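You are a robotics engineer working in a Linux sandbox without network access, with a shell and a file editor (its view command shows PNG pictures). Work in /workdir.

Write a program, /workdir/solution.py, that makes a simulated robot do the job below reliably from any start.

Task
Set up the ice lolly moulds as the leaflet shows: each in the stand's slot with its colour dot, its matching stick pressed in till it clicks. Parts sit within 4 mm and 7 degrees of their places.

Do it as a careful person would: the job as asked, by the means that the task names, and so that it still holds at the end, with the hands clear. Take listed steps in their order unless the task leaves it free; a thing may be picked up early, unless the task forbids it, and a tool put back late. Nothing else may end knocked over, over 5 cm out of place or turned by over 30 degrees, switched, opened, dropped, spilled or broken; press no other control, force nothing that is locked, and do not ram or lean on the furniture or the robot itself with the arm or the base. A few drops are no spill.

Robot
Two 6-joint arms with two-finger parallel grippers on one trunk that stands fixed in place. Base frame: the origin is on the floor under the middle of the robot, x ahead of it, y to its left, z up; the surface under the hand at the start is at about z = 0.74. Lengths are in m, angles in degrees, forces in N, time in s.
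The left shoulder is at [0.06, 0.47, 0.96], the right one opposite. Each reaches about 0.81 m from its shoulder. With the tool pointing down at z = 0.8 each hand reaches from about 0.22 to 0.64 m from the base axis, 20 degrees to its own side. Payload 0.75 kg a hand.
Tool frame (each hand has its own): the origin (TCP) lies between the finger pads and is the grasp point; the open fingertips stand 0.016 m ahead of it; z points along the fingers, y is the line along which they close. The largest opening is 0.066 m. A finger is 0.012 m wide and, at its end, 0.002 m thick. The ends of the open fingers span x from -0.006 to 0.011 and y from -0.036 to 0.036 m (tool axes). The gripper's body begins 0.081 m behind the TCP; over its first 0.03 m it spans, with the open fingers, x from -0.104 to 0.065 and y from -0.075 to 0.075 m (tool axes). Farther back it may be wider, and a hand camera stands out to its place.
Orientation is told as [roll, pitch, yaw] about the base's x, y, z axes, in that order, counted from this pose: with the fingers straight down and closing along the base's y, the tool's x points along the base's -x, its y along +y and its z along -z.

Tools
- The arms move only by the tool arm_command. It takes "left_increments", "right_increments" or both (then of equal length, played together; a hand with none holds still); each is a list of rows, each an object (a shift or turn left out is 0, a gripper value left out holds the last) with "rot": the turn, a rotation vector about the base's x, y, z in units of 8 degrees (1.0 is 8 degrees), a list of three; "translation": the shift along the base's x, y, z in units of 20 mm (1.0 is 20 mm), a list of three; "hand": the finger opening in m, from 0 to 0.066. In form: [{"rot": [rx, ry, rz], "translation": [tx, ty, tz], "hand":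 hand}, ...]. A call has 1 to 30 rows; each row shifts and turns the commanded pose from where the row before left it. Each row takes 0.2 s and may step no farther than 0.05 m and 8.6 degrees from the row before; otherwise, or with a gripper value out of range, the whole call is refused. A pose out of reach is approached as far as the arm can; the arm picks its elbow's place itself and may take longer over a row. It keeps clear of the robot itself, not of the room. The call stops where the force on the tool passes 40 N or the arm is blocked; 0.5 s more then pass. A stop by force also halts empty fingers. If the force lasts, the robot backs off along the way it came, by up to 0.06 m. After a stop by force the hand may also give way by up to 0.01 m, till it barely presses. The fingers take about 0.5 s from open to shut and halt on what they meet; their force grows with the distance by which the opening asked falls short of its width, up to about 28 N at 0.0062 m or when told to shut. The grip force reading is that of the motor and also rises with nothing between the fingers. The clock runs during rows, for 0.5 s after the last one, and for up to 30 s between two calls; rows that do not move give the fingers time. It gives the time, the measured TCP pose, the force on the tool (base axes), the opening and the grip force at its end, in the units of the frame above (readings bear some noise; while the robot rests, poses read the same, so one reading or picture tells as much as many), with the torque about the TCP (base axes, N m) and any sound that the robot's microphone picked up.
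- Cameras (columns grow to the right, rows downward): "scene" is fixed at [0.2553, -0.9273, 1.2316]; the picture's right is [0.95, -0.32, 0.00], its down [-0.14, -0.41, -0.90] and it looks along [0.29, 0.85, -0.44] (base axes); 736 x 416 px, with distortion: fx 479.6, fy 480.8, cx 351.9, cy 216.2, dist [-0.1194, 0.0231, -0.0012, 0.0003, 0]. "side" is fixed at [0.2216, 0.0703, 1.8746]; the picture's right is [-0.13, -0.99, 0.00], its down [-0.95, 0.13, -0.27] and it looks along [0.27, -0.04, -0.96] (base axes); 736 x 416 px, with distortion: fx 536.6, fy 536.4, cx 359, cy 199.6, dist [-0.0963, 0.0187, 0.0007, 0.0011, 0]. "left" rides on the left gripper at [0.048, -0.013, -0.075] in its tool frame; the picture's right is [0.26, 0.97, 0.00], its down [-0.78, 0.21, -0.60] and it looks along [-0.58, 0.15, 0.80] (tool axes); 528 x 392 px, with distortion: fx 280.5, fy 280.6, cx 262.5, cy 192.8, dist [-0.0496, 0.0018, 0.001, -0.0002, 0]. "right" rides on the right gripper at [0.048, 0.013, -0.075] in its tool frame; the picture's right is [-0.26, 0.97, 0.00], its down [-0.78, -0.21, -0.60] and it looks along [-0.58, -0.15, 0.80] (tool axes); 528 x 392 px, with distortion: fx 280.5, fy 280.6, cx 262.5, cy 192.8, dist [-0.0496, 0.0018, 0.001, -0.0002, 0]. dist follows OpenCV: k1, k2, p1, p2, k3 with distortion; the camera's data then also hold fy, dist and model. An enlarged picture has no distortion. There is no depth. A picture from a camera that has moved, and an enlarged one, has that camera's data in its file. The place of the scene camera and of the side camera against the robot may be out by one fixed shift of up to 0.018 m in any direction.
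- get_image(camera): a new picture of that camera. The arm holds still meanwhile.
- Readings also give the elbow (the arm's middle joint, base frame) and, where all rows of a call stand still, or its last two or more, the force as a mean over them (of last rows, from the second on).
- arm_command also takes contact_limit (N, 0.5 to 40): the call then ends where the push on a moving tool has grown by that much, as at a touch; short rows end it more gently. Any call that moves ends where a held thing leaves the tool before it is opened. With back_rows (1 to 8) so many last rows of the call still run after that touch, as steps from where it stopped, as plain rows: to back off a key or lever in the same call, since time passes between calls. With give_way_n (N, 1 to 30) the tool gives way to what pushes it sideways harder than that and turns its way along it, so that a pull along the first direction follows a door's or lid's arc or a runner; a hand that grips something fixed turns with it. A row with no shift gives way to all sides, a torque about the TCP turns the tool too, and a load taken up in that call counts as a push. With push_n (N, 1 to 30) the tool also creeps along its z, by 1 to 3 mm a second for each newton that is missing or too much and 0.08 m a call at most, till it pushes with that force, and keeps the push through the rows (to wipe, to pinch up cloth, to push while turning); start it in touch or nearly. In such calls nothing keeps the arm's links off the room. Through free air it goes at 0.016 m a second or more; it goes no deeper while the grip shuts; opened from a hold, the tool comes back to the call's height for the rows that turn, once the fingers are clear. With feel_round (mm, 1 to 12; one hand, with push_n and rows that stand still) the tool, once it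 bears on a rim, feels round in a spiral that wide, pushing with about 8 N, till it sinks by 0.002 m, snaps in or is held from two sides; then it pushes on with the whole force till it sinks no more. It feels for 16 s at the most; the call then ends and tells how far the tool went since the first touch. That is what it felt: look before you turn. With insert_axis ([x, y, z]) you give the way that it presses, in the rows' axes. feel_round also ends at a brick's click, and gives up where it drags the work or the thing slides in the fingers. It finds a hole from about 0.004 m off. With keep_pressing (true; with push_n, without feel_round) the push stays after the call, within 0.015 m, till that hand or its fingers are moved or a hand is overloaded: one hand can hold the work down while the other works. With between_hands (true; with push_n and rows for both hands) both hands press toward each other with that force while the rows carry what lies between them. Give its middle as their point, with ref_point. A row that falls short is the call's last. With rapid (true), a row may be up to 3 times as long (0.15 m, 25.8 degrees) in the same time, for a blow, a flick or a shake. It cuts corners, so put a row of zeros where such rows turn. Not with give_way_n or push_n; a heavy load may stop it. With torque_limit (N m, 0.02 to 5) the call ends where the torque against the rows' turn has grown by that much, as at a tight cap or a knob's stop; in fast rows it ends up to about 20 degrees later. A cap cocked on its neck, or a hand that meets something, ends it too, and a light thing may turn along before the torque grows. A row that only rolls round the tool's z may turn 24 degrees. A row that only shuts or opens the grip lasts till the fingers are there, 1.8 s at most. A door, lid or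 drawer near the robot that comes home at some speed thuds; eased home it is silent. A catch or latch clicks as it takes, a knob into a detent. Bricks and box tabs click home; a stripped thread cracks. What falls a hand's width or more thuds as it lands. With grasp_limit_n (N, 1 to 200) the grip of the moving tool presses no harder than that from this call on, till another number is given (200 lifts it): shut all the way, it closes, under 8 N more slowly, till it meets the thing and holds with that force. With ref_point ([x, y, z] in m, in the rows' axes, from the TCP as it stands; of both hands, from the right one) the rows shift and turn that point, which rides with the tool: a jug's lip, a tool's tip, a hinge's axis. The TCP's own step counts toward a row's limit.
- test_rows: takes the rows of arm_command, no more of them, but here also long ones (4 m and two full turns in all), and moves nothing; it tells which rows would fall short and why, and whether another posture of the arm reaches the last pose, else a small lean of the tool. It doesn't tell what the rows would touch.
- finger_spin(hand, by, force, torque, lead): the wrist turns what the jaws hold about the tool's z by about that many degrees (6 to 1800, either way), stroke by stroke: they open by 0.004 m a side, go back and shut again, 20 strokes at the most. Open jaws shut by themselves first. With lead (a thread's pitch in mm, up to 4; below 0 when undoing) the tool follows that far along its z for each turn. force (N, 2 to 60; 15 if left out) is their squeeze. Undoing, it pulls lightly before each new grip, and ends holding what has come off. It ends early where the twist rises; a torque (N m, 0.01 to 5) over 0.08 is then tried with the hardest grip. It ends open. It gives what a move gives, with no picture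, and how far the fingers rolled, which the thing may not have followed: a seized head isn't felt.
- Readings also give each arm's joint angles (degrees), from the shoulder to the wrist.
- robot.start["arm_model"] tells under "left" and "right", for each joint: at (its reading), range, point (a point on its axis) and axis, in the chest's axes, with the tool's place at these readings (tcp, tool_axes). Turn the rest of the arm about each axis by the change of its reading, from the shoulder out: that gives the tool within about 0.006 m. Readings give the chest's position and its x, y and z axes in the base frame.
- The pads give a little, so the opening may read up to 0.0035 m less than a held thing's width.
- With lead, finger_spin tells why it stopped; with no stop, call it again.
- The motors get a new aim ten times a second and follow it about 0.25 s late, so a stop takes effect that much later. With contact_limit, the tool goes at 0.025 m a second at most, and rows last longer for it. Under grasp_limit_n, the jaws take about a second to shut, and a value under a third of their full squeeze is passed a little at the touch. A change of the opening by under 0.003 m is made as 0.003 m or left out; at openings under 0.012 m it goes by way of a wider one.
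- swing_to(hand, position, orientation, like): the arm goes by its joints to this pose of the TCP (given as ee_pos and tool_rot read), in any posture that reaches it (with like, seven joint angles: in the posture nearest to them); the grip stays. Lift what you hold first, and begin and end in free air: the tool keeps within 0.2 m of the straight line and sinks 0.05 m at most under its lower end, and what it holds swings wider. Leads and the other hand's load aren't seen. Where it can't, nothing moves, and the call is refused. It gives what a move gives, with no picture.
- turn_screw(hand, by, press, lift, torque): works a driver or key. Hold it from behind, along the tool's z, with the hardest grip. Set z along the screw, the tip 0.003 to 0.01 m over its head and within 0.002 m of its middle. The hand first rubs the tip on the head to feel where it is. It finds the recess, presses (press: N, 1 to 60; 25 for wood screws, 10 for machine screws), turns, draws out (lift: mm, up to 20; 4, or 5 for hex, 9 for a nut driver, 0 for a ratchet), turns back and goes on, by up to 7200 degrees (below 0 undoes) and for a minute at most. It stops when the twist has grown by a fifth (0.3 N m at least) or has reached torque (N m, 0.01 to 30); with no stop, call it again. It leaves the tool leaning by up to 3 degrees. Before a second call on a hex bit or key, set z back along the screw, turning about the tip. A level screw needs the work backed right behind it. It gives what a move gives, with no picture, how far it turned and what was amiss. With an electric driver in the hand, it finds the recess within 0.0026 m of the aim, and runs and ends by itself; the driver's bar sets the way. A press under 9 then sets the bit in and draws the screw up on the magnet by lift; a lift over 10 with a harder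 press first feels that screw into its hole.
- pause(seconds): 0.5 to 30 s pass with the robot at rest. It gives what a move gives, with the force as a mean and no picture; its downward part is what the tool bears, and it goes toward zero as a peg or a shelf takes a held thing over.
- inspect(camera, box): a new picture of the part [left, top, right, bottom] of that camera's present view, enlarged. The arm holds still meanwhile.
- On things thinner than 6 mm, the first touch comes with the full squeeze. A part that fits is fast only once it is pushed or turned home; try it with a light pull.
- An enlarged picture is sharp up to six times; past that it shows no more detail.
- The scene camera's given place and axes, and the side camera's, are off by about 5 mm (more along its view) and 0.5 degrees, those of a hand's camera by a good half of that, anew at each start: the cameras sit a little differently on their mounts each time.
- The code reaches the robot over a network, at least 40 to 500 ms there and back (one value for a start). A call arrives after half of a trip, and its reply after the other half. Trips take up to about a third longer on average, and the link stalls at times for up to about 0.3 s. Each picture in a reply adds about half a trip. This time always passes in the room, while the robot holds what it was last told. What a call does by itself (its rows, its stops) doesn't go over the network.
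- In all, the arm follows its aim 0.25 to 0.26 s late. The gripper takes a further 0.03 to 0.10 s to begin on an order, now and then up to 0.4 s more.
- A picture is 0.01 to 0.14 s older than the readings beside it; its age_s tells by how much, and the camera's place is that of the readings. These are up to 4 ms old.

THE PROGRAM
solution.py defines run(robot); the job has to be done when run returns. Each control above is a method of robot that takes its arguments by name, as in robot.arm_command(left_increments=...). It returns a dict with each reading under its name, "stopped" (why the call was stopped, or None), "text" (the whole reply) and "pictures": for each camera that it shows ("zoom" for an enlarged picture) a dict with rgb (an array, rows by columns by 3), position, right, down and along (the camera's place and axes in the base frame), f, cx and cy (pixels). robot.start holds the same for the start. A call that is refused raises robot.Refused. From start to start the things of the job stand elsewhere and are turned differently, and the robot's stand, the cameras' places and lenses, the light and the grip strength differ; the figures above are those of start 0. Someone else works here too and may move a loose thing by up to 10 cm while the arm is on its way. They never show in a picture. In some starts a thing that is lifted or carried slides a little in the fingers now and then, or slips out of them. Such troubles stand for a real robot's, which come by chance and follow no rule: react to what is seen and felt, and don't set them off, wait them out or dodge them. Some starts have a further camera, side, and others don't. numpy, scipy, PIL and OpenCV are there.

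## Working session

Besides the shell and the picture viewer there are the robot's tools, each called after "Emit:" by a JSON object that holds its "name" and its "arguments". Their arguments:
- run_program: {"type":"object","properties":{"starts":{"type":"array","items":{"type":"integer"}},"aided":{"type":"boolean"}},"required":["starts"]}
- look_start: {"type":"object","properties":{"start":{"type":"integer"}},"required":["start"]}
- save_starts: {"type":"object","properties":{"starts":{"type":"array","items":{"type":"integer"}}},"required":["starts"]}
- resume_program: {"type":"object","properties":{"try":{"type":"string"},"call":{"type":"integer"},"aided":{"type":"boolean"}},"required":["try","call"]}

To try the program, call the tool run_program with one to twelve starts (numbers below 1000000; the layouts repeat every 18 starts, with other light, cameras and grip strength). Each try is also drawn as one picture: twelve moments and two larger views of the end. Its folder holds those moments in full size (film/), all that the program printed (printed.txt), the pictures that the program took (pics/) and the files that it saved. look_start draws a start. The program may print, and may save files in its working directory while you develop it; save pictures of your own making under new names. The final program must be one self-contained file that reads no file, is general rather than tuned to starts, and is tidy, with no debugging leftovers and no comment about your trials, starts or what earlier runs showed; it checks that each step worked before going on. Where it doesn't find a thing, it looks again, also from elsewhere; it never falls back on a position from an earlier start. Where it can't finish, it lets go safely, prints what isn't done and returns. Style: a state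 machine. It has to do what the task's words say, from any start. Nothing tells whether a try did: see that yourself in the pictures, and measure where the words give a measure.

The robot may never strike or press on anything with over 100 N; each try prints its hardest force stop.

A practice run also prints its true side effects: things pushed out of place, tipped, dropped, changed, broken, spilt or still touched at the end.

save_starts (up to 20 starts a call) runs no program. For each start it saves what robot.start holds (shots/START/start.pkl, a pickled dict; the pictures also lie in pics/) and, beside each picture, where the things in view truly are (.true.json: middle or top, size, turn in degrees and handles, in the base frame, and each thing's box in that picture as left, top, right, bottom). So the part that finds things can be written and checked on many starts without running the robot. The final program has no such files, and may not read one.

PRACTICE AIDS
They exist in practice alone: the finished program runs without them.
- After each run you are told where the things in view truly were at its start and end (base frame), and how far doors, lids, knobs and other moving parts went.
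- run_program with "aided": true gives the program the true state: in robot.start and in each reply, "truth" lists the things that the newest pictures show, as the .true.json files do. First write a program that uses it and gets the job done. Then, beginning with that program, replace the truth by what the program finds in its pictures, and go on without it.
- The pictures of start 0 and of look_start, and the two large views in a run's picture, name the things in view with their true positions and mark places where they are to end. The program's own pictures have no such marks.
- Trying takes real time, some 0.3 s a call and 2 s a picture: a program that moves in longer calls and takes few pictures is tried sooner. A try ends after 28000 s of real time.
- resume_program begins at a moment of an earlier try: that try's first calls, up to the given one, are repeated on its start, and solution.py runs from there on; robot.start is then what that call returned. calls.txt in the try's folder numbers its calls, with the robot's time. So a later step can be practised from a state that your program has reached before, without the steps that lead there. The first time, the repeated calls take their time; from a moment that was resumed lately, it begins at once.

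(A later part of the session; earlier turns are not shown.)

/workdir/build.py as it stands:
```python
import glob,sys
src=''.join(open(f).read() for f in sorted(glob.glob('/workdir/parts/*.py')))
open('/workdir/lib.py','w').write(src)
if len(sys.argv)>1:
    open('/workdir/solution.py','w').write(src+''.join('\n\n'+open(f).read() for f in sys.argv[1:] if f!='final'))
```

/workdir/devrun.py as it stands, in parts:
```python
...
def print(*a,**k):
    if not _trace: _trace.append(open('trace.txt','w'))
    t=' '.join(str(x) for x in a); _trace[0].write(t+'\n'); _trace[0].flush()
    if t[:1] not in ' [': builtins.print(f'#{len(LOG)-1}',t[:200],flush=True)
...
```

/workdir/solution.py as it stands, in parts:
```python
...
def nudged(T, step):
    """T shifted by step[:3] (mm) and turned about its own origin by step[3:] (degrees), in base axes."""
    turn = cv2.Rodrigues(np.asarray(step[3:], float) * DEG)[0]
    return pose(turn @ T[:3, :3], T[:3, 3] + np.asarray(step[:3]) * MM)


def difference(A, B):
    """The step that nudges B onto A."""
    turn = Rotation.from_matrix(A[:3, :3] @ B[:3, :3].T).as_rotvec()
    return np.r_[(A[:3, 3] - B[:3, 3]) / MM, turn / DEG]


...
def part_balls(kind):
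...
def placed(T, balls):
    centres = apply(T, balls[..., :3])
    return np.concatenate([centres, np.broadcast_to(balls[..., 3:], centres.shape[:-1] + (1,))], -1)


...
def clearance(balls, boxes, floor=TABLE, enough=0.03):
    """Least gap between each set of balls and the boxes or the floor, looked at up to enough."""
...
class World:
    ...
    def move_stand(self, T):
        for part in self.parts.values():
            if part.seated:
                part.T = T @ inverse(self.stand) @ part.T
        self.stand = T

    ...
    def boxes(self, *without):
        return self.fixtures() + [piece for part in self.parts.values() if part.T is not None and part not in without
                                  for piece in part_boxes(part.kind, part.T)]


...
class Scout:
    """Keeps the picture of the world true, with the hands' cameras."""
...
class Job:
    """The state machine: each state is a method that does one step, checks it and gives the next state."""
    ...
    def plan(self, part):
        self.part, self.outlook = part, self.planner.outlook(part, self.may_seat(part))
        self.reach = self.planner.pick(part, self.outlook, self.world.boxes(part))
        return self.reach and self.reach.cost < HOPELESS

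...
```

Emit:
{"name": "run_program", "arguments": {"starts": [42,43,48,49,52,54,55,56], "aided": true}}

```text
start 42: the program ran to its end; ended at 1147 s after 547 calls; force stops 0; side effects: none; picture: runs/031_start42/film.png
truly, at the start (base frame, m): lolly stand middle [0.486, 0.054, 0.762], turned -90.0 degrees; red lolly mould middle [0.477, 0.371, 0.785], turned -45.0 degrees; orange lolly mould middle [0.419, 0.51, 0.777], turned 112.0 degrees; yellow lolly mould middle [0.457, 0.296, 0.785], turned 115.0 degrees; green lolly mould middle [0.689, 0.483, 0.754], turned 53.0 degrees; blue lolly mould middle [0.748, 0.407, 0.777], turned -39.0 degrees; purple lolly mould middle [0.534, 0.264, 0.785], turned -122.0 degrees; red lolly stick middle [0.577, -0.039, 0.76], turned 158.0 degrees; orange lolly stick middle [0.402, -0.303, 0.76], turned -135.0 degrees; yellow lolly stick middle [0.558, -0.399, 0.76], turned -25.0 degrees; green lolly stick middle [0.383, -0.112, 0.76], turned 157.0 degrees; blue lolly stick middle [0.441, -0.195, 0.768], turned 4.0 degrees; purple lolly stick middle [0.638, -0.336, 0.768], turned -124.0 degrees; grey drainer middle [0.535, -0.246, 0.771], turned -90.0 degrees; square white board middle [0.545, 0.35, 0.744], turned -90.0 degrees
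truly, at the end (base frame, m): lolly stand middle [0.486, 0.054, 0.762], turned -90.0 degrees; red lolly mould middle [0.487, 0.131, 0.784], turned -91.0 degrees; orange lolly mould middle [0.486, -0.076, 0.784], turned 90.0 degrees; yellow lolly mould middle [0.486, 0.027, 0.784], turned 90.0 degrees; green lolly mould middle [0.487, 0.183, 0.784], turned -90.0 degrees; blue lolly mould middle [0.487, 0.079, 0.784], turned -90.0 degrees; purple lolly mould middle [0.487, -0.025, 0.784], turned -90.0 degrees; red lolly stick middle [0.487, 0.131, 0.817], turned -91.0 degrees; orange lolly stick middle [0.486, -0.076, 0.817], turned 90.0 degrees; yellow lolly stick middle [0.486, 0.027, 0.817], turned -90.0 degrees; green lolly stick middle [0.487, 0.183, 0.817], turned -90.0 degrees; blue lolly stick middle [0.487, 0.079, 0.817], turned -90.0 degrees; purple lolly stick middle [0.487, -0.025, 0.817], turned 88.0 degrees; folded orange t-shirt middle [0.505, -0.525, 0.771], turned -89.0 degrees; folded grey t-shirt middle [0.515, -0.521, 0.75], turned -91.0 degrees; square white board middle [0.545, 0.35, 0.744], turned -90.0 degrees
truly, parts that move: white cake box right side turns from 90 (shut) to 0 (open) degrees: -0 at the start, -0 to -0 on the way, -0 at the end; white cake box right front ear turns from 90 (shut) to 0 (open) degrees: -0 at the start, -0 to -0 on the way, -0 at the end; white cake box right lid wing turns from 90 (shut) to 0 (open) degrees: 0 at the start, 0 to 0 on the way, 0 at the end; white cake box right back ear turns from 90 (shut) to 0 (open) degrees: 0 at the start, 0 to 0 on the way, 0 at the end
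#547 All six moulds and sticks are in place.
#547 END 1059s gm 1/0 rm 1/0 bm 1/0 ym 1/0 pm 1/0 om 0/0 gs 1/0 rs 1/0 bs 1/0 ys 1/0 ps 1/0 os 0/0

start 43: the program ran to its end; ended at 1053 s after 631 calls; force stops 0; side effects: none; picture: runs/031_start43/film.png
truly, at the start (base frame, m): lolly stand middle [0.494, 0.046, 0.762], turned -88.0 degrees; red lolly mould middle [0.615, 0.585, 0.777], turned -120.0 degrees; orange lolly mould middle [0.606, 0.342, 0.785], turned -124.0 degrees; yellow lolly mould middle [0.38, 0.459, 0.777], turned -48.0 degrees; green lolly mould middle [0.646, 0.511, 0.754], turned 83.0 degrees; blue lolly mould middle [0.55, 0.254, 0.785], turned 96.0 degrees; purple lolly mould middle [0.386, 0.28, 0.754], turned 0.0 degrees; red lolly stick middle [0.638, -0.294, 0.768], turned -121.0 degrees; orange lolly stick middle [0.421, -0.19, 0.76], turned 174.0 degrees; yellow lolly stick middle [0.421, -0.302, 0.76], turned 163.0 degrees; green lolly stick middle [0.595, -0.096, 0.759], turned -80.0 degrees; blue lolly stick middle [0.558, -0.383, 0.764], turned -158.0 degrees; purple lolly stick middle [0.578, 0.032, 0.76], turned 151.0 degrees; grey drainer middle [0.545, -0.25, 0.771], turned -90.0 degrees; square white board middle [0.545, 0.35, 0.744], turned -90.0 degrees
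truly, at the end (base frame, m): lolly stand middle [0.493, 0.046, 0.762], turned -87.0 degrees; red lolly mould middle [0.49, 0.123, 0.784], turned 92.0 degrees; orange lolly mould middle [0.5, -0.084, 0.784], turned -87.0 degrees; yellow lolly mould middle [0.494, 0.019, 0.784], turned 93.0 degrees; green lolly mould middle [0.487, 0.175, 0.784], turned 93.0 degrees; blue lolly mould middle [0.492, 0.071, 0.784], turned 93.0 degrees; purple lolly mould middle [0.497, -0.032, 0.784], turned 93.0 degrees; red lolly stick middle [0.49, 0.123, 0.817], turned 93.0 degrees; orange lolly stick middle [0.5, -0.084, 0.817], turned 93.0 degrees; yellow lolly stick middle [0.494, 0.019, 0.817], turned -88.0 degrees; green lolly stick middle [0.487, 0.175, 0.817], turned -87.0 degrees; blue lolly stick middle [0.492, 0.071, 0.817], turned -88.0 degrees; purple lolly stick middle [0.497, -0.032, 0.817], turned 92.0 degrees; folded orange t-shirt middle [0.505, -0.524, 0.771], turned -89.0 degrees; folded grey t-shirt middle [0.515, -0.52, 0.75], turned -91.0 degrees; square white board middle [0.545, 0.35, 0.744], turned -90.0 degrees
truly, parts that move: white cake box right side turns from 90 (shut) to 0 (open) degrees: -0 at the start, -0 to -0 on the way, -0 at the end; white cake box right front ear turns from 90 (shut) to 0 (open) degrees: -0 at the start, -0 to -0 on the way, -0 at the end; white cake box right lid wing turns from 90 (shut) to 0 (open) degrees: 0 at the start, 0 to 0 on the way, 0 at the end; white cake box right back ear turns from 90 (shut) to 0 (open) degrees: 0 at the start, 0 to 0 on the way, 0 at the end; white cake box lid turns from 90 (shut) to 0 (open) degrees: 0 at the start, 0 to 0 on the way, 0 at the end
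#631 All six moulds and sticks are in place.
#631 END 1019s gm 1/0 rm 1/0 bm 1/0 ym 1/0 pm 0/0 om 0/0 gs 1/0 rs 1/0 bs 1/0 ys 1/0 ps 1/0 os 1/0

start 48: the program ran to its end; ended at 1270 s after 673 calls; force stops 0; side effects: none; picture: runs/031_start48/film.png
truly, at the start (base frame, m): lolly stand middle [0.551, 0.01, 0.762], turned -90.0 degrees; red lolly mould middle [0.626, 0.394, 0.785], turned 108.0 degrees; orange lolly mould middle [0.429, 0.328, 0.754], turned -6.0 degrees; yellow lolly mould middle [0.532, 0.335, 0.785], turned -87.0 degrees; green lolly mould middle [0.524, 0.274, 0.785], turned -24.0 degrees; blue lolly mould middle [0.751, 0.327, 0.754], turned 170.0 degrees; purple lolly mould middle [0.593, 0.217, 0.785], turned -7.0 degrees; red lolly stick middle [0.458, -0.383, 0.76], turned -175.0 degrees; orange lolly stick middle [0.453, -0.071, 0.76], turned -34.0 degrees; yellow lolly stick middle [0.447, -0.195, 0.76], turned 50.0 degrees; green lolly stick middle [0.704, -0.128, 0.76], turned -170.0 degrees; blue lolly stick middle [0.693, -0.345, 0.768], turned -159.0 degrees; purple lolly stick middle [0.454, -0.285, 0.76], turned 137.0 degrees; grey drainer middle [0.589, -0.299, 0.771], turned -89.0 degrees; square white board middle [0.576, 0.32, 0.744], turned -96.0 degrees
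truly, at the end (base frame, m): lolly stand middle [0.554, 0.012, 0.762], turned -90.0 degrees; red lolly mould middle [0.556, 0.09, 0.784], turned 90.0 degrees; orange lolly mould middle [0.554, -0.118, 0.784], turned -90.0 degrees; yellow lolly mould middle [0.554, -0.014, 0.784], turned -90.0 degrees; green lolly mould middle [0.556, 0.142, 0.784], turned -90.0 degrees; blue lolly mould middle [0.554, 0.037, 0.784], turned 89.0 degrees; purple lolly mould middle [0.553, -0.067, 0.784], turned -90.0 degrees; red lolly stick middle [0.556, 0.09, 0.817], turned 90.0 degrees; orange lolly stick middle [0.554, -0.118, 0.817], turned -90.0 degrees; yellow lolly stick middle [0.554, -0.014, 0.817], turned 91.0 degrees; green lolly stick middle [0.556, 0.142, 0.817], turned 90.0 degrees; blue lolly stick middle [0.554, 0.037, 0.817], turned -92.0 degrees; purple lolly stick middle [0.553, -0.067, 0.817], turned -90.0 degrees; square white board middle [0.576, 0.32, 0.744], turned -96.0 degrees; white cake box right front ear middle [0.311, 0.65, 0.741], turned to -0.0 degrees (shut 90.0, open 0.0); folded orange t-shirt middle [0.555, -0.574, 0.771], turned -89.0 degrees
truly, parts that move: white cake box right front ear turns from 90 (shut) to 0 (open) degrees: -0 at the start, -0 to -0 on the way, -0 at the end; white cake box right side turns from 90 (shut) to 0 (open) degrees: -0 at the start, -0 to -0 on the way, -0 at the end; white cake box right back ear turns from 90 (shut) to 0 (open) degrees: 0 at the start, 0 to 0 on the way, 0 at the end; white cake box right lid wing turns from 90 (shut) to 0 (open) degrees: 0 at the start, 0 to 0 on the way, 0 at the end
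#405 red stick, hand_over: it lies badly for the other hand
#673 All six moulds and sticks are in place.
#673 END 1177s gm 2/0 rm 2/0 bm 1/0 ym 0/0 pm 1/0 om 0/0 gs 2/0 rs 2/0 bs 1/0 ys 0/0 ps 1/0 os 0/0

start 49: the program ran to its end; ended at 1099 s after 660 calls; force stops 0; side effects: none; picture: runs/031_start49/film.png
truly, at the start (base frame, m): lolly stand middle [0.474, 0.049, 0.762], turned -95.0 degrees; red lolly mould middle [0.36, 0.436, 0.754], turned 9.0 degrees; orange lolly mould middle [0.699, 0.437, 0.777], turned 10.0 degrees; yellow lolly mould middle [0.51, 0.252, 0.785], turned -90.0 degrees; green lolly mould middle [0.605, 0.254, 0.785], turned 112.0 degrees; blue lolly mould middle [0.553, 0.541, 0.777], turned 29.0 degrees; purple lolly mould middle [0.445, 0.286, 0.785], turned -141.0 degrees; red lolly stick middle [0.648, -0.361, 0.76], turned 50.0 degrees; orange lolly stick middle [0.644, -0.235, 0.759], turned -24.0 degrees; yellow lolly stick middle [0.413, -0.382, 0.759], turned 112.0 degrees; green lolly stick middle [0.377, -0.252, 0.76], turned 126.0 degrees; blue lolly stick middle [0.615, 0.036, 0.76], turned -15.0 degrees; purple lolly stick middle [0.579, -0.073, 0.76], turned 115.0 degrees; grey drainer middle [0.51, -0.259, 0.771], turned -94.0 degrees; square white board middle [0.534, 0.356, 0.744], turned -93.0 degrees; folded orange t-shirt middle [0.451, -0.53, 0.771], turned -93.0 degrees
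truly, at the end (base frame, m): lolly stand middle [0.473, 0.049, 0.762], turned -95.0 degrees; red lolly mould middle [0.48, 0.128, 0.784], turned 84.0 degrees; orange lolly mould middle [0.462, -0.08, 0.784], turned -95.0 degrees; yellow lolly mould middle [0.471, 0.024, 0.784], turned 85.0 degrees; green lolly mould middle [0.485, 0.179, 0.784], turned 85.0 degrees; blue lolly mould middle [0.475, 0.075, 0.784], turned -96.0 degrees; purple lolly mould middle [0.467, -0.029, 0.784], turned -95.0 degrees; red lolly stick middle [0.48, 0.128, 0.817], turned -95.0 degrees; orange lolly stick middle [0.462, -0.08, 0.817], turned -96.0 degrees; yellow lolly stick middle [0.471, 0.024, 0.817], turned -94.0 degrees; green lolly stick middle [0.485, 0.179, 0.817], turned -95.0 degrees; blue lolly stick middle [0.475, 0.075, 0.817], turned -96.0 degrees; purple lolly stick middle [0.467, -0.029, 0.817], turned -96.0 degrees; folded orange t-shirt middle [0.451, -0.53, 0.771], turned -93.0 degrees; folded grey t-shirt middle [0.461, -0.53, 0.75], turned -95.0 degrees; grey drainer middle [0.51, -0.259, 0.771], turned -94.0 degrees
truly, parts that move: white cake box right side turns from 90 (shut) to 0 (open) degrees: -0 at the start, -0 to -0 on the way, -0 at the end; white cake box right back ear turns from 90 (shut) to 0 (open) degrees: 0 at the start, 0 to 0 on the way, 0 at the end; white cake box right lid wing turns from 90 (shut) to 0 (open) degrees: 0 at the start, 0 to 0 on the way, 0 at the end
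#482 purple stick, grasp: stopped in row 5 (right hand): the held thing left the tool; the commanded pose is now the measured one
#660 All six moulds and sticks are in place.
#660 END 1054s gm 1/0 rm 1/0 bm 0/0 ym 1/0 pm 1/0 om 1/0 gs 1/0 rs 1/0 bs 1/0 ys 1/0 ps 1/0 os 1/0

start 52: the program ran to its end; ended at 1206 s after 711 calls; force stops 0; side effects: none; picture: runs/031_start52/film.png
truly, at the start (base frame, m): lolly stand middle [0.483, -0.042, 0.762], turned -90.0 degrees; red lolly mould middle [0.549, 0.184, 0.785], turned -55.0 degrees; orange lolly mould middle [0.413, 0.175, 0.777], turned 156.0 degrees; yellow lolly mould middle [0.303, 0.157, 0.777], turned 111.0 degrees; green lolly mould middle [0.378, 0.378, 0.777], turned -99.0 degrees; blue lolly mould middle [0.492, 0.255, 0.785], turned 97.0 degrees; purple lolly mould middle [0.716, 0.344, 0.777], turned -150.0 degrees; red lolly stick middle [0.679, -0.459, 0.76], turned 12.0 degrees; orange lolly stick middle [0.377, -0.157, 0.76], turned 167.0 degrees; yellow lolly stick middle [0.677, -0.353, 0.76], turned -36.0 degrees; green lolly stick middle [0.491, -0.5, 0.76], turned 160.0 degrees; blue lolly stick middle [0.398, -0.428, 0.76], turned -152.0 degrees; purple lolly stick middle [0.415, -0.313, 0.759], turned 14.0 degrees; grey drainer middle [0.545, -0.35, 0.771], turned -90.0 degrees; square white board middle [0.545, 0.25, 0.744], turned -90.0 degrees; folded orange t-shirt middle [0.505, -0.625, 0.771], turned -89.0 degrees
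truly, at the end (base frame, m): lolly stand middle [0.486, -0.042, 0.762], turned -90.0 degrees; red lolly mould middle [0.485, 0.036, 0.784], turned -90.0 degrees; orange lolly mould middle [0.486, -0.171, 0.784], turned 90.0 degrees; yellow lolly mould middle [0.486, -0.067, 0.784], turned 90.0 degrees; green lolly mould middle [0.486, 0.088, 0.784], turned -90.0 degrees; blue lolly mould middle [0.486, -0.016, 0.784], turned -91.0 degrees; purple lolly mould middle [0.486, -0.119, 0.784], turned 90.0 degrees; red lolly stick middle [0.485, 0.036, 0.817], turned 90.0 degrees; orange lolly stick middle [0.486, -0.171, 0.817], turned 90.0 degrees; yellow lolly stick middle [0.486, -0.067, 0.817], turned -90.0 degrees; green lolly stick middle [0.486, 0.088, 0.817], turned 91.0 degrees; blue lolly stick middle [0.486, -0.016, 0.817], turned -91.0 degrees; purple lolly stick middle [0.486, -0.119, 0.817], turned -90.0 degrees; grey drainer middle [0.545, -0.35, 0.771], turned -90.0 degrees; white cake box right side middle [0.368, 0.599, 0.741], turned to -0.0 degrees (shut 90.0, open 0.0); white cake box right front ear middle [0.261, 0.599, 0.741], turned to -0.0 degrees (shut 90.0, open 0.0)
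truly, parts that move: white cake box right lid wing turns from 90 (shut) to 0 (open) degrees: 0 at the start, 0 to 0 on the way, 0 at the end; white cake box right back ear turns from 90 (shut) to 0 (open) degrees: 0 at the start, 0 to 0 on the way, 0 at the end; white cake box right side turns from 90 (shut) to 0 (open) degrees: -0 at the start, -0 to -0 on the way, -0 at the end; white cake box right front ear turns from 90 (shut) to 0 (open) degrees: -0 at the start, -0 to -0 on the way, -0 at the end
#47 green mould, approach: it does not lie as expected
#711 All six moulds and sticks are in place.
#711 END 1122s gm 0/0 rm 1/0 bm 0/0 ym 1/0 pm 1/0 om 1/0 gs 0/0 rs 1/0 bs 0/0 ys 1/0 ps 1/0 os 1/0

start 54: the program ran to its end; ended at 1131 s after 651 calls; force stops 0; side effects: none; picture: runs/031_start54/film.png
truly, at the start (base frame, m): lolly stand middle [0.493, -0.052, 0.762], turned -91.0 degrees; red lolly mould middle [0.463, 0.357, 0.785], turned -90.0 degrees; orange lolly mould middle [0.474, 0.241, 0.785], turned -135.0 degrees; yellow lolly mould middle [0.549, 0.421, 0.777], turned -172.0 degrees; green lolly mould middle [0.701, 0.262, 0.754], turned 180.0 degrees; blue lolly mould middle [0.29, 0.108, 0.777], turned 174.0 degrees; purple lolly mould middle [0.565, 0.305, 0.785], turned 1.0 degrees; red lolly stick middle [0.398, -0.21, 0.76], turned -54.0 degrees; orange lolly stick middle [0.679, -0.333, 0.759], turned 162.0 degrees; yellow lolly stick middle [0.44, -0.354, 0.768], turned 1.0 degrees; green lolly stick middle [0.681, -0.425, 0.759], turned -148.0 degrees; blue lolly stick middle [0.398, -0.445, 0.759], turned 22.0 degrees; purple lolly stick middle [0.58, -0.202, 0.76], turned 37.0 degrees; square white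 board middle [0.545, 0.25, 0.744], turned -90.0 degrees; grey drainer middle [0.539, -0.353, 0.771], turned -91.0 degrees
truly, at the end (base frame, m): lolly stand middle [0.493, -0.052, 0.762], turned -92.0 degrees; red lolly mould middle [0.496, 0.026, 0.784], turned -92.0 degrees; orange lolly mould middle [0.49, -0.182, 0.784], turned -91.0 degrees; yellow lolly mould middle [0.492, -0.078, 0.784], turned 88.0 degrees; green lolly mould middle [0.496, 0.077, 0.784], turned 88.0 degrees; blue lolly mould middle [0.493, -0.026, 0.784], turned -91.0 degrees; purple lolly mould middle [0.491, -0.13, 0.784], turned -92.0 degrees; red lolly stick middle [0.496, 0.026, 0.817], turned -92.0 degrees; orange lolly stick middle [0.49, -0.182, 0.817], turned 89.0 degrees; yellow lolly stick middle [0.492, -0.078, 0.817], turned 89.0 degrees; green lolly stick middle [0.496, 0.077, 0.817], turned -91.0 degrees; blue lolly stick middle [0.493, -0.026, 0.817], turned -92.0 degrees; purple lolly stick middle [0.491, -0.13, 0.817], turned -92.0 degrees; grey drainer middle [0.539, -0.353, 0.771], turned -91.0 degrees; white cake box right side middle [0.368, 0.599, 0.741], turned to -0.0 degrees (shut 90.0, open 0.0); white cake box right front ear middle [0.261, 0.599, 0.741], turned to -0.0 degrees (shut 90.0, open 0.0)
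truly, parts that move: white cake box right lid wing turns from 90 (shut) to 0 (open) degrees: 0 at the start, 0 to 0 on the way, 0 at the end; white cake box right back ear turns from 90 (shut) to 0 (open) degrees: 0 at the start, 0 to 0 on the way, 0 at the end; white cake box right side turns from 90 (shut) to 0 (open) degrees: -0 at the start, -0 to -0 on the way, -0 at the end; white cake box right front ear turns from 90 (shut) to 0 (open) degrees: -0 at the start, -0 to -0 on the way, -0 at the end
#651 All six moulds and sticks are in place.
#651 END 1054s gm 2/0 rm 0/0 bm 1/0 ym 0/0 pm 1/0 om 2/0 gs 2/0 rs 1/0 bs 1/0 ys 1/0 ps 1/0 os 2/0

start 55: the program ran to its end; ended at 1082 s after 560 calls; force stops 0; side effects: none; picture: runs/031_start55/film.png
truly, at the start (base frame, m): lolly stand middle [0.481, 0.05, 0.762], turned -92.0 degrees; red lolly mould middle [0.578, 0.437, 0.785], turned -39.0 degrees; orange lolly mould middle [0.447, 0.343, 0.785], turned 60.0 degrees; yellow lolly mould middle [0.596, 0.264, 0.785], turned -24.0 degrees; green lolly mould middle [0.628, 0.544, 0.777], turned -109.0 degrees; blue lolly mould middle [0.373, 0.202, 0.777], turned -138.0 degrees; purple lolly mould middle [0.744, 0.35, 0.777], turned 133.0 degrees; red lolly stick middle [0.422, -0.175, 0.768], turned 83.0 degrees; orange lolly stick middle [0.386, -0.267, 0.759], turned 14.0 degrees; yellow lolly stick middle [0.668, -0.257, 0.759], turned 149.0 degrees; green lolly stick middle [0.628, -0.376, 0.76], turned -97.0 degrees; blue lolly stick middle [0.499, -0.396, 0.768], turned -86.0 degrees; purple lolly stick middle [0.604, -0.117, 0.764], turned 34.0 degrees; grey drainer middle [0.527, -0.251, 0.771], turned -88.0 degrees
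truly, at the end (base frame, m): lolly stand middle [0.481, 0.05, 0.762], turned -92.0 degrees; red lolly mould middle [0.484, 0.128, 0.784], turned -93.0 degrees; orange lolly mould middle [0.476, -0.08, 0.784], turned 87.0 degrees; yellow lolly mould middle [0.48, 0.023, 0.784], turned -92.0 degrees; green lolly mould middle [0.487, 0.18, 0.784], turned -92.0 degrees; blue lolly mould middle [0.481, 0.076, 0.784], turned 88.0 degrees; purple lolly mould middle [0.478, -0.029, 0.784], turned 88.0 degrees; red lolly stick middle [0.484, 0.128, 0.817], turned -93.0 degrees; orange lolly stick middle [0.476, -0.08, 0.817], turned 87.0 degrees; yellow lolly stick middle [0.48, 0.023, 0.817], turned -92.0 degrees; green lolly stick middle [0.487, 0.18, 0.817], turned 87.0 degrees; blue lolly stick middle [0.481, 0.076, 0.817], turned 87.0 degrees; purple lolly stick middle [0.478, -0.029, 0.817], turned -93.0 degrees; folded orange t-shirt middle [0.505, -0.525, 0.771], turned -89.0 degrees; folded grey t-shirt middle [0.515, -0.521, 0.75], turned -91.0 degrees; square white board middle [0.532, 0.352, 0.744], turned -87.0 degrees
truly, parts that move: white cake box right side turns from 90 (shut) to 0 (open) degrees: -0 at the start, -0 to -0 on the way, -0 at the end; white cake box right front ear turns from 90 (shut) to 0 (open) degrees: -0 at the start, -0 to -0 on the way, -0 at the end; white cake box right lid wing turns from 90 (shut) to 0 (open) degrees: 0 at the start, 0 to 0 on the way, 0 at the end; white cake box right back ear turns from 90 (shut) to 0 (open) degrees: 0 at the start, 0 to 0 on the way, 0 at the end
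#560 All six moulds and sticks are in place.
#560 END 1004s gm 1/0 rm 0/0 bm 1/0 ym 1/0 pm 1/0 om 0/0 gs 2/0 rs 1/0 bs 1/0 ys 1/0 ps 1/0 os 1/0

start 56: the program ran to its end; ended at 1098 s after 539 calls; force stops 0; side effects: none; picture: runs/031_start56/film.png
truly, at the start (base frame, m): lolly stand middle [0.495, 0.05, 0.762], turned -90.0 degrees; red lolly mould middle [0.514, 0.304, 0.785], turned 66.0 degrees; orange lolly mould middle [0.307, 0.369, 0.777], turned -68.0 degrees; yellow lolly mould middle [0.596, 0.325, 0.785], turned 51.0 degrees; green lolly mould middle [0.635, 0.406, 0.785], turned 151.0 degrees; blue lolly mould middle [0.567, 0.546, 0.777], turned 99.0 degrees; purple lolly mould middle [0.568, 0.203, 0.777], turned -4.0 degrees; red lolly stick middle [0.688, -0.285, 0.76], turned -75.0 degrees; orange lolly stick middle [0.407, -0.284, 0.76], turned 139.0 degrees; yellow lolly stick middle [0.663, -0.383, 0.759], turned 168.0 degrees; green lolly stick middle [0.414, -0.196, 0.759], turned 0.0 degrees; blue lolly stick middle [0.628, -0.111, 0.759], turned -49.0 degrees; purple lolly stick middle [0.537, -0.389, 0.76], turned 171.0 degrees; grey drainer middle [0.542, -0.252, 0.771], turned -94.0 degrees
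truly, at the end (base frame, m): lolly stand middle [0.495, 0.05, 0.762], turned -90.0 degrees; red lolly mould middle [0.494, 0.129, 0.784], turned -90.0 degrees; orange lolly mould middle [0.495, -0.08, 0.784], turned -89.0 degrees; yellow lolly mould middle [0.494, 0.023, 0.784], turned -90.0 degrees; green lolly mould middle [0.494, 0.179, 0.784], turned 90.0 degrees; blue lolly mould middle [0.495, 0.075, 0.784], turned -90.0 degrees; purple lolly mould middle [0.495, -0.029, 0.784], turned -90.0 degrees; red lolly stick middle [0.494, 0.129, 0.817], turned 90.0 degrees; orange lolly stick middle [0.495, -0.08, 0.817], turned -89.0 degrees; yellow lolly stick middle [0.494, 0.023, 0.817], turned -90.0 degrees; green lolly stick middle [0.494, 0.179, 0.817], turned -89.0 degrees; blue lolly stick middle [0.495, 0.075, 0.817], turned -89.0 degrees; purple lolly stick middle [0.495, -0.029, 0.817], turned 90.0 degrees; folded orange t-shirt middle [0.484, -0.523, 0.771], turned -92.0 degrees; folded grey t-shirt middle [0.494, -0.523, 0.75], turned -95.0 degrees; square white board middle [0.545, 0.35, 0.744], turned -90.0 degrees
truly, parts that move: white cake box right side turns from 90 (shut) to 0 (open) degrees: -0 at the start, -0 to -0 on the way, -0 at the end; white cake box right front ear turns from 90 (shut) to 0 (open) degrees: -0 at the start, -0 to -0 on the way, -0 at the end; white cake box right lid wing turns from 90 (shut) to 0 (open) degrees: 0 at the start, 0 to 0 on the way, 0 at the end; white cake box right back ear turns from 90 (shut) to 0 (open) degrees: 0 at the start, 0 to 0 on the way, 0 at the end
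#539 All six moulds and sticks are in place.
#539 END 1034s gm 1/0 rm 1/0 bm 1/0 ym 1/0 pm 1/0 om 0/0 gs 1/0 rs 1/0 bs 1/0 ys 1/0 ps 1/0 os 0/0
```

```bash
cd /workdir; grep -B4 -A8 "not lie as" runs/031_start52/trace.txt | cut -c1-170; echo; grep -B6 -A3 "lies badly" runs/031_start48/trace.txt | cut -c1-170; cat t39.py; python t39.py 030 031 2>&1 | cut -c1-200 | head -40
```

```text
   errands [] stand [487, -37, 784] 0 -90 drainer [550, -344, 802] 0 0
[44 170s] choose
[44 174s] approach green mould left middle c13.3 g1.5 w44 l105 wl73 gap30 [378, 384, 778] 178 -97 true [378, 378, 777] 0 -99
     recognised #47 NO s0.54 n97 L254 fits1  []
green mould, approach: it does not lie as expected
[47 193s] recover
[48 194s] choose after green mould None true [378, 378, 777] 0 -99
[48 194s] search
     study green mould [379. 383. 775.] True [379, 382, 777] 0 82 true [378, 378, 777] 0 -99 # 85
[85 250s] choose after green mould [379, 382, 777] 0 82 true [378, 378, 777] 0 -99
[85 251s] approach green mould left top c0.1 g0.0 w31 l10 wl10 gap30 [379, 382, 777] 0 82 true [378, 378, 777] 0 -99
     recognised #87 ok s0.97 n253 L362 fits2 [-0.   0.1 -0.4 -0.5  0.1  0.1] [-0.14]
[88 257s] grasp green mould left top c0.1 g0.0 w31 l10 wl10 gap30 [379, 382, 776] 1 82 true [378, 378, 777] 0 -99

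[395 747s] grasp red stick right blade c2.7 g0.0 w11 l100 wl9 gap11 [467, -377, 762] 109 5 true [458, -383, 760] 109 -175
     still_there #396 ok s0.97 n184 L237 fits1 [0.1 0.1 0.1 0.7 0.7 0.3] 
[402 754s] carry right o10.1 l100 F[-0.8, -0.1, -5.3] [469, -376, 824] 109 9 true [459, -382, 823] 109 -174
     seen_in_hand #403 ok s0.96 n345 L248 fits1 [ 0.4  0.6  0.3 -0.5  1.4 -0.4] 
[403 755s] hand_over right o10.1 l99 F[-0.8, -0.1, -5.3] [468, -376, 824] 107 11 true [459, -382, 823] 109 -174
     seen_in_hand #405 ok s0.80 n232 L232 fits23 [-0.9  0.   2.5 -0.7 -4.8  0.3] 
red stick, hand_over: it lies badly for the other hand
[405 764s] recover right o10.1 l103 F[-4.1, -6.6, 3.2] [309, 82, 868] 67 -81 true [305, 78, 869] 67 -81
[406 767s] carry right o10.1 l103 F[-3.5, -3.7, 1.8] [309, 83, 869] 67 -81 true [305, 78, 869] 67 -81
     seen_in_hand #407 ok s0.91 n326 L244 fits1 [ 0.   0.  -0.  -0.4  0.  -0. ] 
from off import *
# untouched parts that jump: distance to both tools at the time
for run in sys.argv[1:]:
  for d in sorted(glob.glob(f'/workdir/runs/{run}*')):
    LOG,C=pickle.load(open(d+'/log.pkl','rb')); last={}; tools=[]
    for i,(n,k,r) in enumerate(LOG):
        tools.append([r[h+'_ee_pos'] for h in HANDS] if 'left_ee_pos' in r else tools[-1])
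        for t in r.get('truth',[]):
            if 'centre' not in t: continue
            c=np.array(t['centre']); 
            if t['name'] in last:
                j,c0=last[t['name']]; near=np.linalg.norm(np.array(tools[j:i+1])-c0,axis=-1).min()
                if np.linalg.norm(c-c0)>.006 and (near>.075 or 'lolly m' not in t['name'] and 'lolly sti' not in t['name']): print(d[-11:],j,i,t['name'],((c-c0)*1e3).round(),f'near {near*1e3:.0f}')
            last[t['name']]=(i,c)
Traceback (most recent call last):
  File "/workdir/t39.py", line 5, in <module>
    LOG,C=pickle.load(open(d+'/log.pkl','rb')); last={}; tools=[]
                      ~~~~^^^^^^^^^^^^^^^^^^^
FileNotFoundError: [Errno 2] No such file or directory: '/workdir/runs/030_start42/log.pkl'
```

```bash
cd /workdir; for s in 42 43 48 49 52; do rm -rf runs/030_start$s; done; python t39.py 030 031 2>&1 | cut -c1-200 | head -40; du -sh runs; cat parts/65_finding.py | head -150
```

```text
030_start44 405 406 folded orange t-shirt [-4. -3.  5.] near 137
22G	runs


# ---------------------------------------------------------------- finding things

CELL = 0.002
GRID = np.stack(np.meshgrid(np.arange(0.16, 0.90, CELL), np.arange(-0.72, 0.76, CELL), indexing="ij"), -1)
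DRAINER_TOP = TABLE + 0.062
DRAINER_HOLES = np.array([(x, y) for x in (-0.0475, 0.0475) for y in (-0.072, 0, 0.072)])


def overhead(shot, image, height):
    """The image as seen on the level grid at that height, and where it can be trusted."""
    points = np.dstack([GRID, np.full(GRID.shape[:2], height)])
    pixels, steep = shot.project(points), unit(shot.T[:3, 3] - points)[..., 2] > 0.55
    return sample(image.astype(np.float32), pixels), shot.shows(points) & steep & (
        sample(grown(shot.blind, 2).astype(np.float32), pixels) < 0.5)


def pooled(layers):
    """Mean of (values, trusted) layers; 0 where none is trusted."""
    return sum(values * trusted for values, trusted in layers) / np.maximum(sum(trusted for _, trusted in layers), 1)


def best_placing(score, points, weights, yaws, allowed):
    """The level pose at which the weighted points collect the most from the score grid: (sum, place, yaw)."""
    score, best = score.astype(np.float32), (-np.inf, None, None)
    size = int(np.linalg.norm(points, axis=1).max() / CELL) + 2
    for yaw in yaws:
        kernel = np.zeros((2 * size + 1,) * 2, np.float32)
        cells = np.round(points @ about(2, yaw)[:2, :2].T / CELL).astype(int) + size
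        np.add.at(kernel, tuple(cells.T), weights)
        sums = np.where(allowed, cv2.filter2D(score, -1, kernel, borderType=cv2.BORDER_CONSTANT), -np.inf)
        cell = np.unravel_index(sums.argmax(), sums.shape)
        best = max(best, (sums[cell], GRID[cell], yaw), key=lambda found: found[0])
    return best


def find_drainer(shots):
    """Pose of the drainer's top from its six holes."""
    radius = np.linalg.norm(np.mgrid[-7:8, -7:8], axis=0) * CELL
    hole, around = [(mask / mask.sum()).astype(np.float32) for mask in (radius < 0.0058, np.abs(radius - 0.011) < 0.0022)]
    layers = []
    for shot in shots:
        light, trusted = overhead(shot, np.log(shot.rgb.mean(2) + 0.03), DRAINER_TOP)
        palest = np.where(np.abs(shot.hue - 220) < 40, 0.38, shot.wood_saturation - 0.17)
        grey = overhead(shot, shot.saturation < palest, DRAINER_TOP)[0] * trusted
        level = cv2.filter2D(light, -1, around)
        rough = np.sqrt(np.maximum(cv2.filter2D(light ** 2, -1, around) - level ** 2, 0))
        contrast = level - cv2.filter2D(light, -1, hole)
        plain = cv2.filter2D(grey, -1, around)
        layers.append((np.clip(contrast - 3 * rough, 0, 1) ** 0.5 * (plain > 0.85), plain > 0.85))
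    score, everywhere = pooled(layers), np.ones(GRID.shape[:2], bool)
    _, _, yaw = best_placing(cv2.dilate(score, np.ones((2, 2))), DRAINER_HOLES, 1, range(-90, 90, 3), everywhere)
    total, place, yaw = best_placing(score, DRAINER_HOLES, 1, np.arange(yaw - 3, yaw + 3.1, 0.5), everywhere)
    return pose(about(2, yaw), (*place, DRAINER_TOP)) if total > 1.2 else None


def find_leaflet(shots, stand):
    """Pose of the middle of the leaflet's foot: the long edge behind the stand where wood gives way to paper."""
    paper = pooled([overhead(shot, 1 - 2 * ramp(shot.saturation, shot.wood_saturation - 0.14, 0.1), TABLE)
                    for shot in shots])
    points = np.stack(np.meshgrid(np.arange(-0.012, 0.013, 0.004), np.arange(-0.24, 0.241, 0.004)), -1).reshape(-1, 2)
    points = points[np.abs(points[:, 0]) > 0.001]
    weights = np.where((points[:, 0] > 0) & (np.abs(points[:, 1]) < 0.21), 1, -1) / len(points)
    behind = (GRID[..., 0] > stand[0, 3] + 0.09) & (np.abs(GRID[..., 1] - stand[1, 3]) < 0.25)
    total, place, yaw = best_placing(paper, points, weights, np.arange(-15, 16, 1.5), behind)
    return pose(about(2, yaw), (*place, TABLE)) if total > 0.4 else None


def find_heaps(shots):
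    """Boxes round big coloured things such as folded clothes."""
    def vivid(shot):
        return (shot.saturation > shot.wood_saturation + 0.17) | (
            (np.abs(wrapped(shot.hue - 30)) > 30) & (shot.saturation > 0.35))

    mask = pooled([overhead(shot, vivid(shot), TABLE + 0.04) for shot in shots]) > 0.5
    mask = ~grown(~grown(mask, 2), 20)
    heaps = []
    for contour in cv2.findContours(grown(mask, 18).astype(np.uint8), cv2.RETR_EXTERNAL, cv2.CHAIN_APPROX_NONE)[0]:
        centre, size, yaw = cv2.minAreaRect((GRID[contour[:, 0, 1], contour[:, 0, 0]] / MM).astype(np.float32))
        heaps.append(box(pose(about(2, yaw), (*np.array(centre) * MM, TABLE)), (0, 0, 21), (*np.array(size) / 2 + 4, 21)))
    return heaps


def box_corners(T, half):
    return apply(T, np.array(list(itertools.product((-1, 1), repeat=3))) * half)


def cover_for(shot, world, colour):
    """Where a part of that colour could lie hidden: behind fingers, other parts, the stand or the drainer."""
    tops = world.drainer_boxes()[:3] + [box(world.stand, (0, 0, -2), (164, 42, 2))]
    return hiding(shot, colour) | shot.silhouette([box_corners(*top) for top in tops])


def rest_prior(kind, T, loose=1):
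    """How far a part at rest may be from this pose."""
    if kind == "mould":
        return belief((25, 25, 5), (1.5 * loose, 1.5 * loose, 25))
    return belief((25, 25, 6), (6 * loose, 8 * loose, 25), about(2, heading(T[:, 2])))


USUAL_TURNS = [(kind, about(2, yaw) @ R) for kind in RESTS for R in RESTS[kind].values()
               for yaw in range(0, 180 if abs(R[2, 2]) > 0.99 else 360, 15)]
ODD_TURNS = [(kind, about(2, yaw) @ about(1, tilt) @ about(2, roll)) for kind in RESTS for yaw in range(0, 360, 20)
             for tilt in (20, 45, 65, 90, 115, 140) for roll in range(0, 180, 45)]


def sifted(shot, world, colour):
    """A copy of the shot in which the leaflet's drawings and cloth of that colour are not taken for parts."""
    alike = np.zeros_like(shot.alike)
    if world.leaflet is not None:
        alike |= shot.silhouette([box_corners(*box(world.leaflet @ pose(about(1, 27)), (0, 0, 150), (0, 210, 130)))])
    for heap in world.heaps:
        cloth = shot.silhouette([box_corners(*heap)])
        alike |= cloth & (7 * shot.tint(colour)[cloth].sum() > (cloth & ~shot.blind).sum())
    return shot.allowing_for(alike)


def patches_of(shots, colour, each=3):
    """Patches of that colour that could be a loose part, the plainest few for each place: (shot, pixel)."""
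    found = []
    for shot in shots:
        _, _, stats, centres = cv2.connectedComponentsWithStats(grown(shot.own(colour) > 0.5, 1).astype(np.uint8))
        for pixels, centre in zip(stats[1:, 4], centres[1:]):
            place = shot.on_level(centre, TABLE + 0.025)
            area = pixels * (shot.local(place)[2] / shot.focal[0] / MM) ** 2
            if 200 < area < 40000 and pixels > 60 and 0.1 < place[0] < 0.88 and abs(place[1]) < 0.75:
                found.append((pixels * in_sight(shot, place + circle(0.04)).mean() ** 6, place, shot, centre))
    chosen = []
    for patch in sorted(found, key=lambda patch: -patch[0]):
        if sum(np.linalg.norm(patch[1] - other[1]) < 0.04 for other in chosen) < each:
            chosen.append(patch)
    return [patch[2:] for patch in chosen]


def floors_at(shot, pixel, world):
    """Heights of the surfaces on which a part seen at that pixel could lie."""
    floors = [TABLE + 0.003]
    moulds = [part_boxes("mould", part.T)[0] for part in world.parts.values() if part.seated and part.kind == "mould"]
    for T, half in world.drainer_boxes()[:1] + world.heaps + [world.stand_box(), BENCH_TOP] + moulds:
        top = T[2, 3] + half[2]
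        if (np.abs(apply(inverse(T), shot.on_level(pixel[None], top + 0.02)))[0, :2] < half[:2] + 0.01).all():
            floors.append(top)
    return np.unique(np.round(floors, 3))


def guesses_at(shot, pixel, proof, floor, turns, count):
    """For each kind, the poses on that floor whose outlines best fit the colour round the pixel: (kind, pose)."""
    per_metre = shot.focal[0] / shot.local(shot.on_level(pixel, floor + 0.025))[2]
    zoom, half, slack = min(1.0, 400 / per_metre), 30, 18
```

```bash
cd /workdir; for d in runs/0{00,01,02,03,04,05,06,07,08,09,10,14,15,16,17,18,19,20,21,22,23,24,25}_*; do rm -rf $d/pics $d/log.pkl $d/state_*.pkl; done; for d in runs/0{11,12,13,26,27,28,29,30,31}_*; do rm -rf $d/pics; done; du -sh runs
cat > inject.py <<'EOF'
_S=int(os.getcwd().split('start')[-1]); _mode=_S%4; _rng=np.random.default_rng(_S); _count={}
def _nth(key,*which):
    _count[key]=_count.get(key,0)+1; return _count[key] in which
def _moved(T,r,turn):
    a=_rng.uniform(0,2*np.pi); return nudged(T,(r*np.cos(a),r*np.sin(a),0,0,0,turn))
_rec=Scout.recognised
def recognised(self,shot,part):
    ok=_rec(self,shot,part)
    if ok and _mode==0 and _nth(('rec',part.kind),2,5):
        for _ in range(50):
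            T=_moved(part.T,_rng.uniform(15,100),_rng.uniform(-30,30))
            if clearance(placed(T,part_balls(part.kind)),self.world.boxes(part),0)>.01: break
        print('INJECT moved late',part,difference(T,part.T)); part.T=T
    return ok
Scout.recognised=recognised
_approach=Job.approach
def approach(self):
    part=self.part
    if _mode==3 and _nth(('app',part.kind),2,5):
        for _ in range(50):
            T=_moved(part.T,_rng.uniform(15,100),_rng.uniform(-30,30))
            if clearance(placed(T,part_balls(part.kind)),self.world.boxes(part),0)>.01: break
        print('INJECT moved early',part,difference(T,part.T)); part.T=T; self.plan(part)
        if not self.reach: return self.choose
    return _approach(self)
Job.approach=approach
_carry=Job.carry
def carry(self):
    if _mode==1 and self.part.kind=='mould' and _nth('stand',1,4) or _mode==1 and self.part.kind=='stick' and _nth('stand2',5):
        T=_moved(self.world.stand,_rng.uniform(15,70),_rng.uniform(-12,12)); print('INJECT stand',difference(T,self.world.stand)); self.world.move_stand(T)
    return _carry(self)
Job.carry=carry
_crooked=Job.crooked
def crooked(self,part):
    if _mode==2 and traceback.extract_stack()[-2].name=='verify' and _nth(('cr',part.kind),2,5): print('INJECT crooked',part); return True
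    return _crooked(self,part)
Job.crooked=crooked
EOF
python build.py devrun.py inject.py; tail -n 3 solution.py
```

```text
18G	runs
    if _mode==2 and traceback.extract_stack()[-2].name=='verify' and _nth(('cr',part.kind),2,5): print('INJECT crooked',part); return True
    return _crooked(self,part)
Job.crooked=crooked
```

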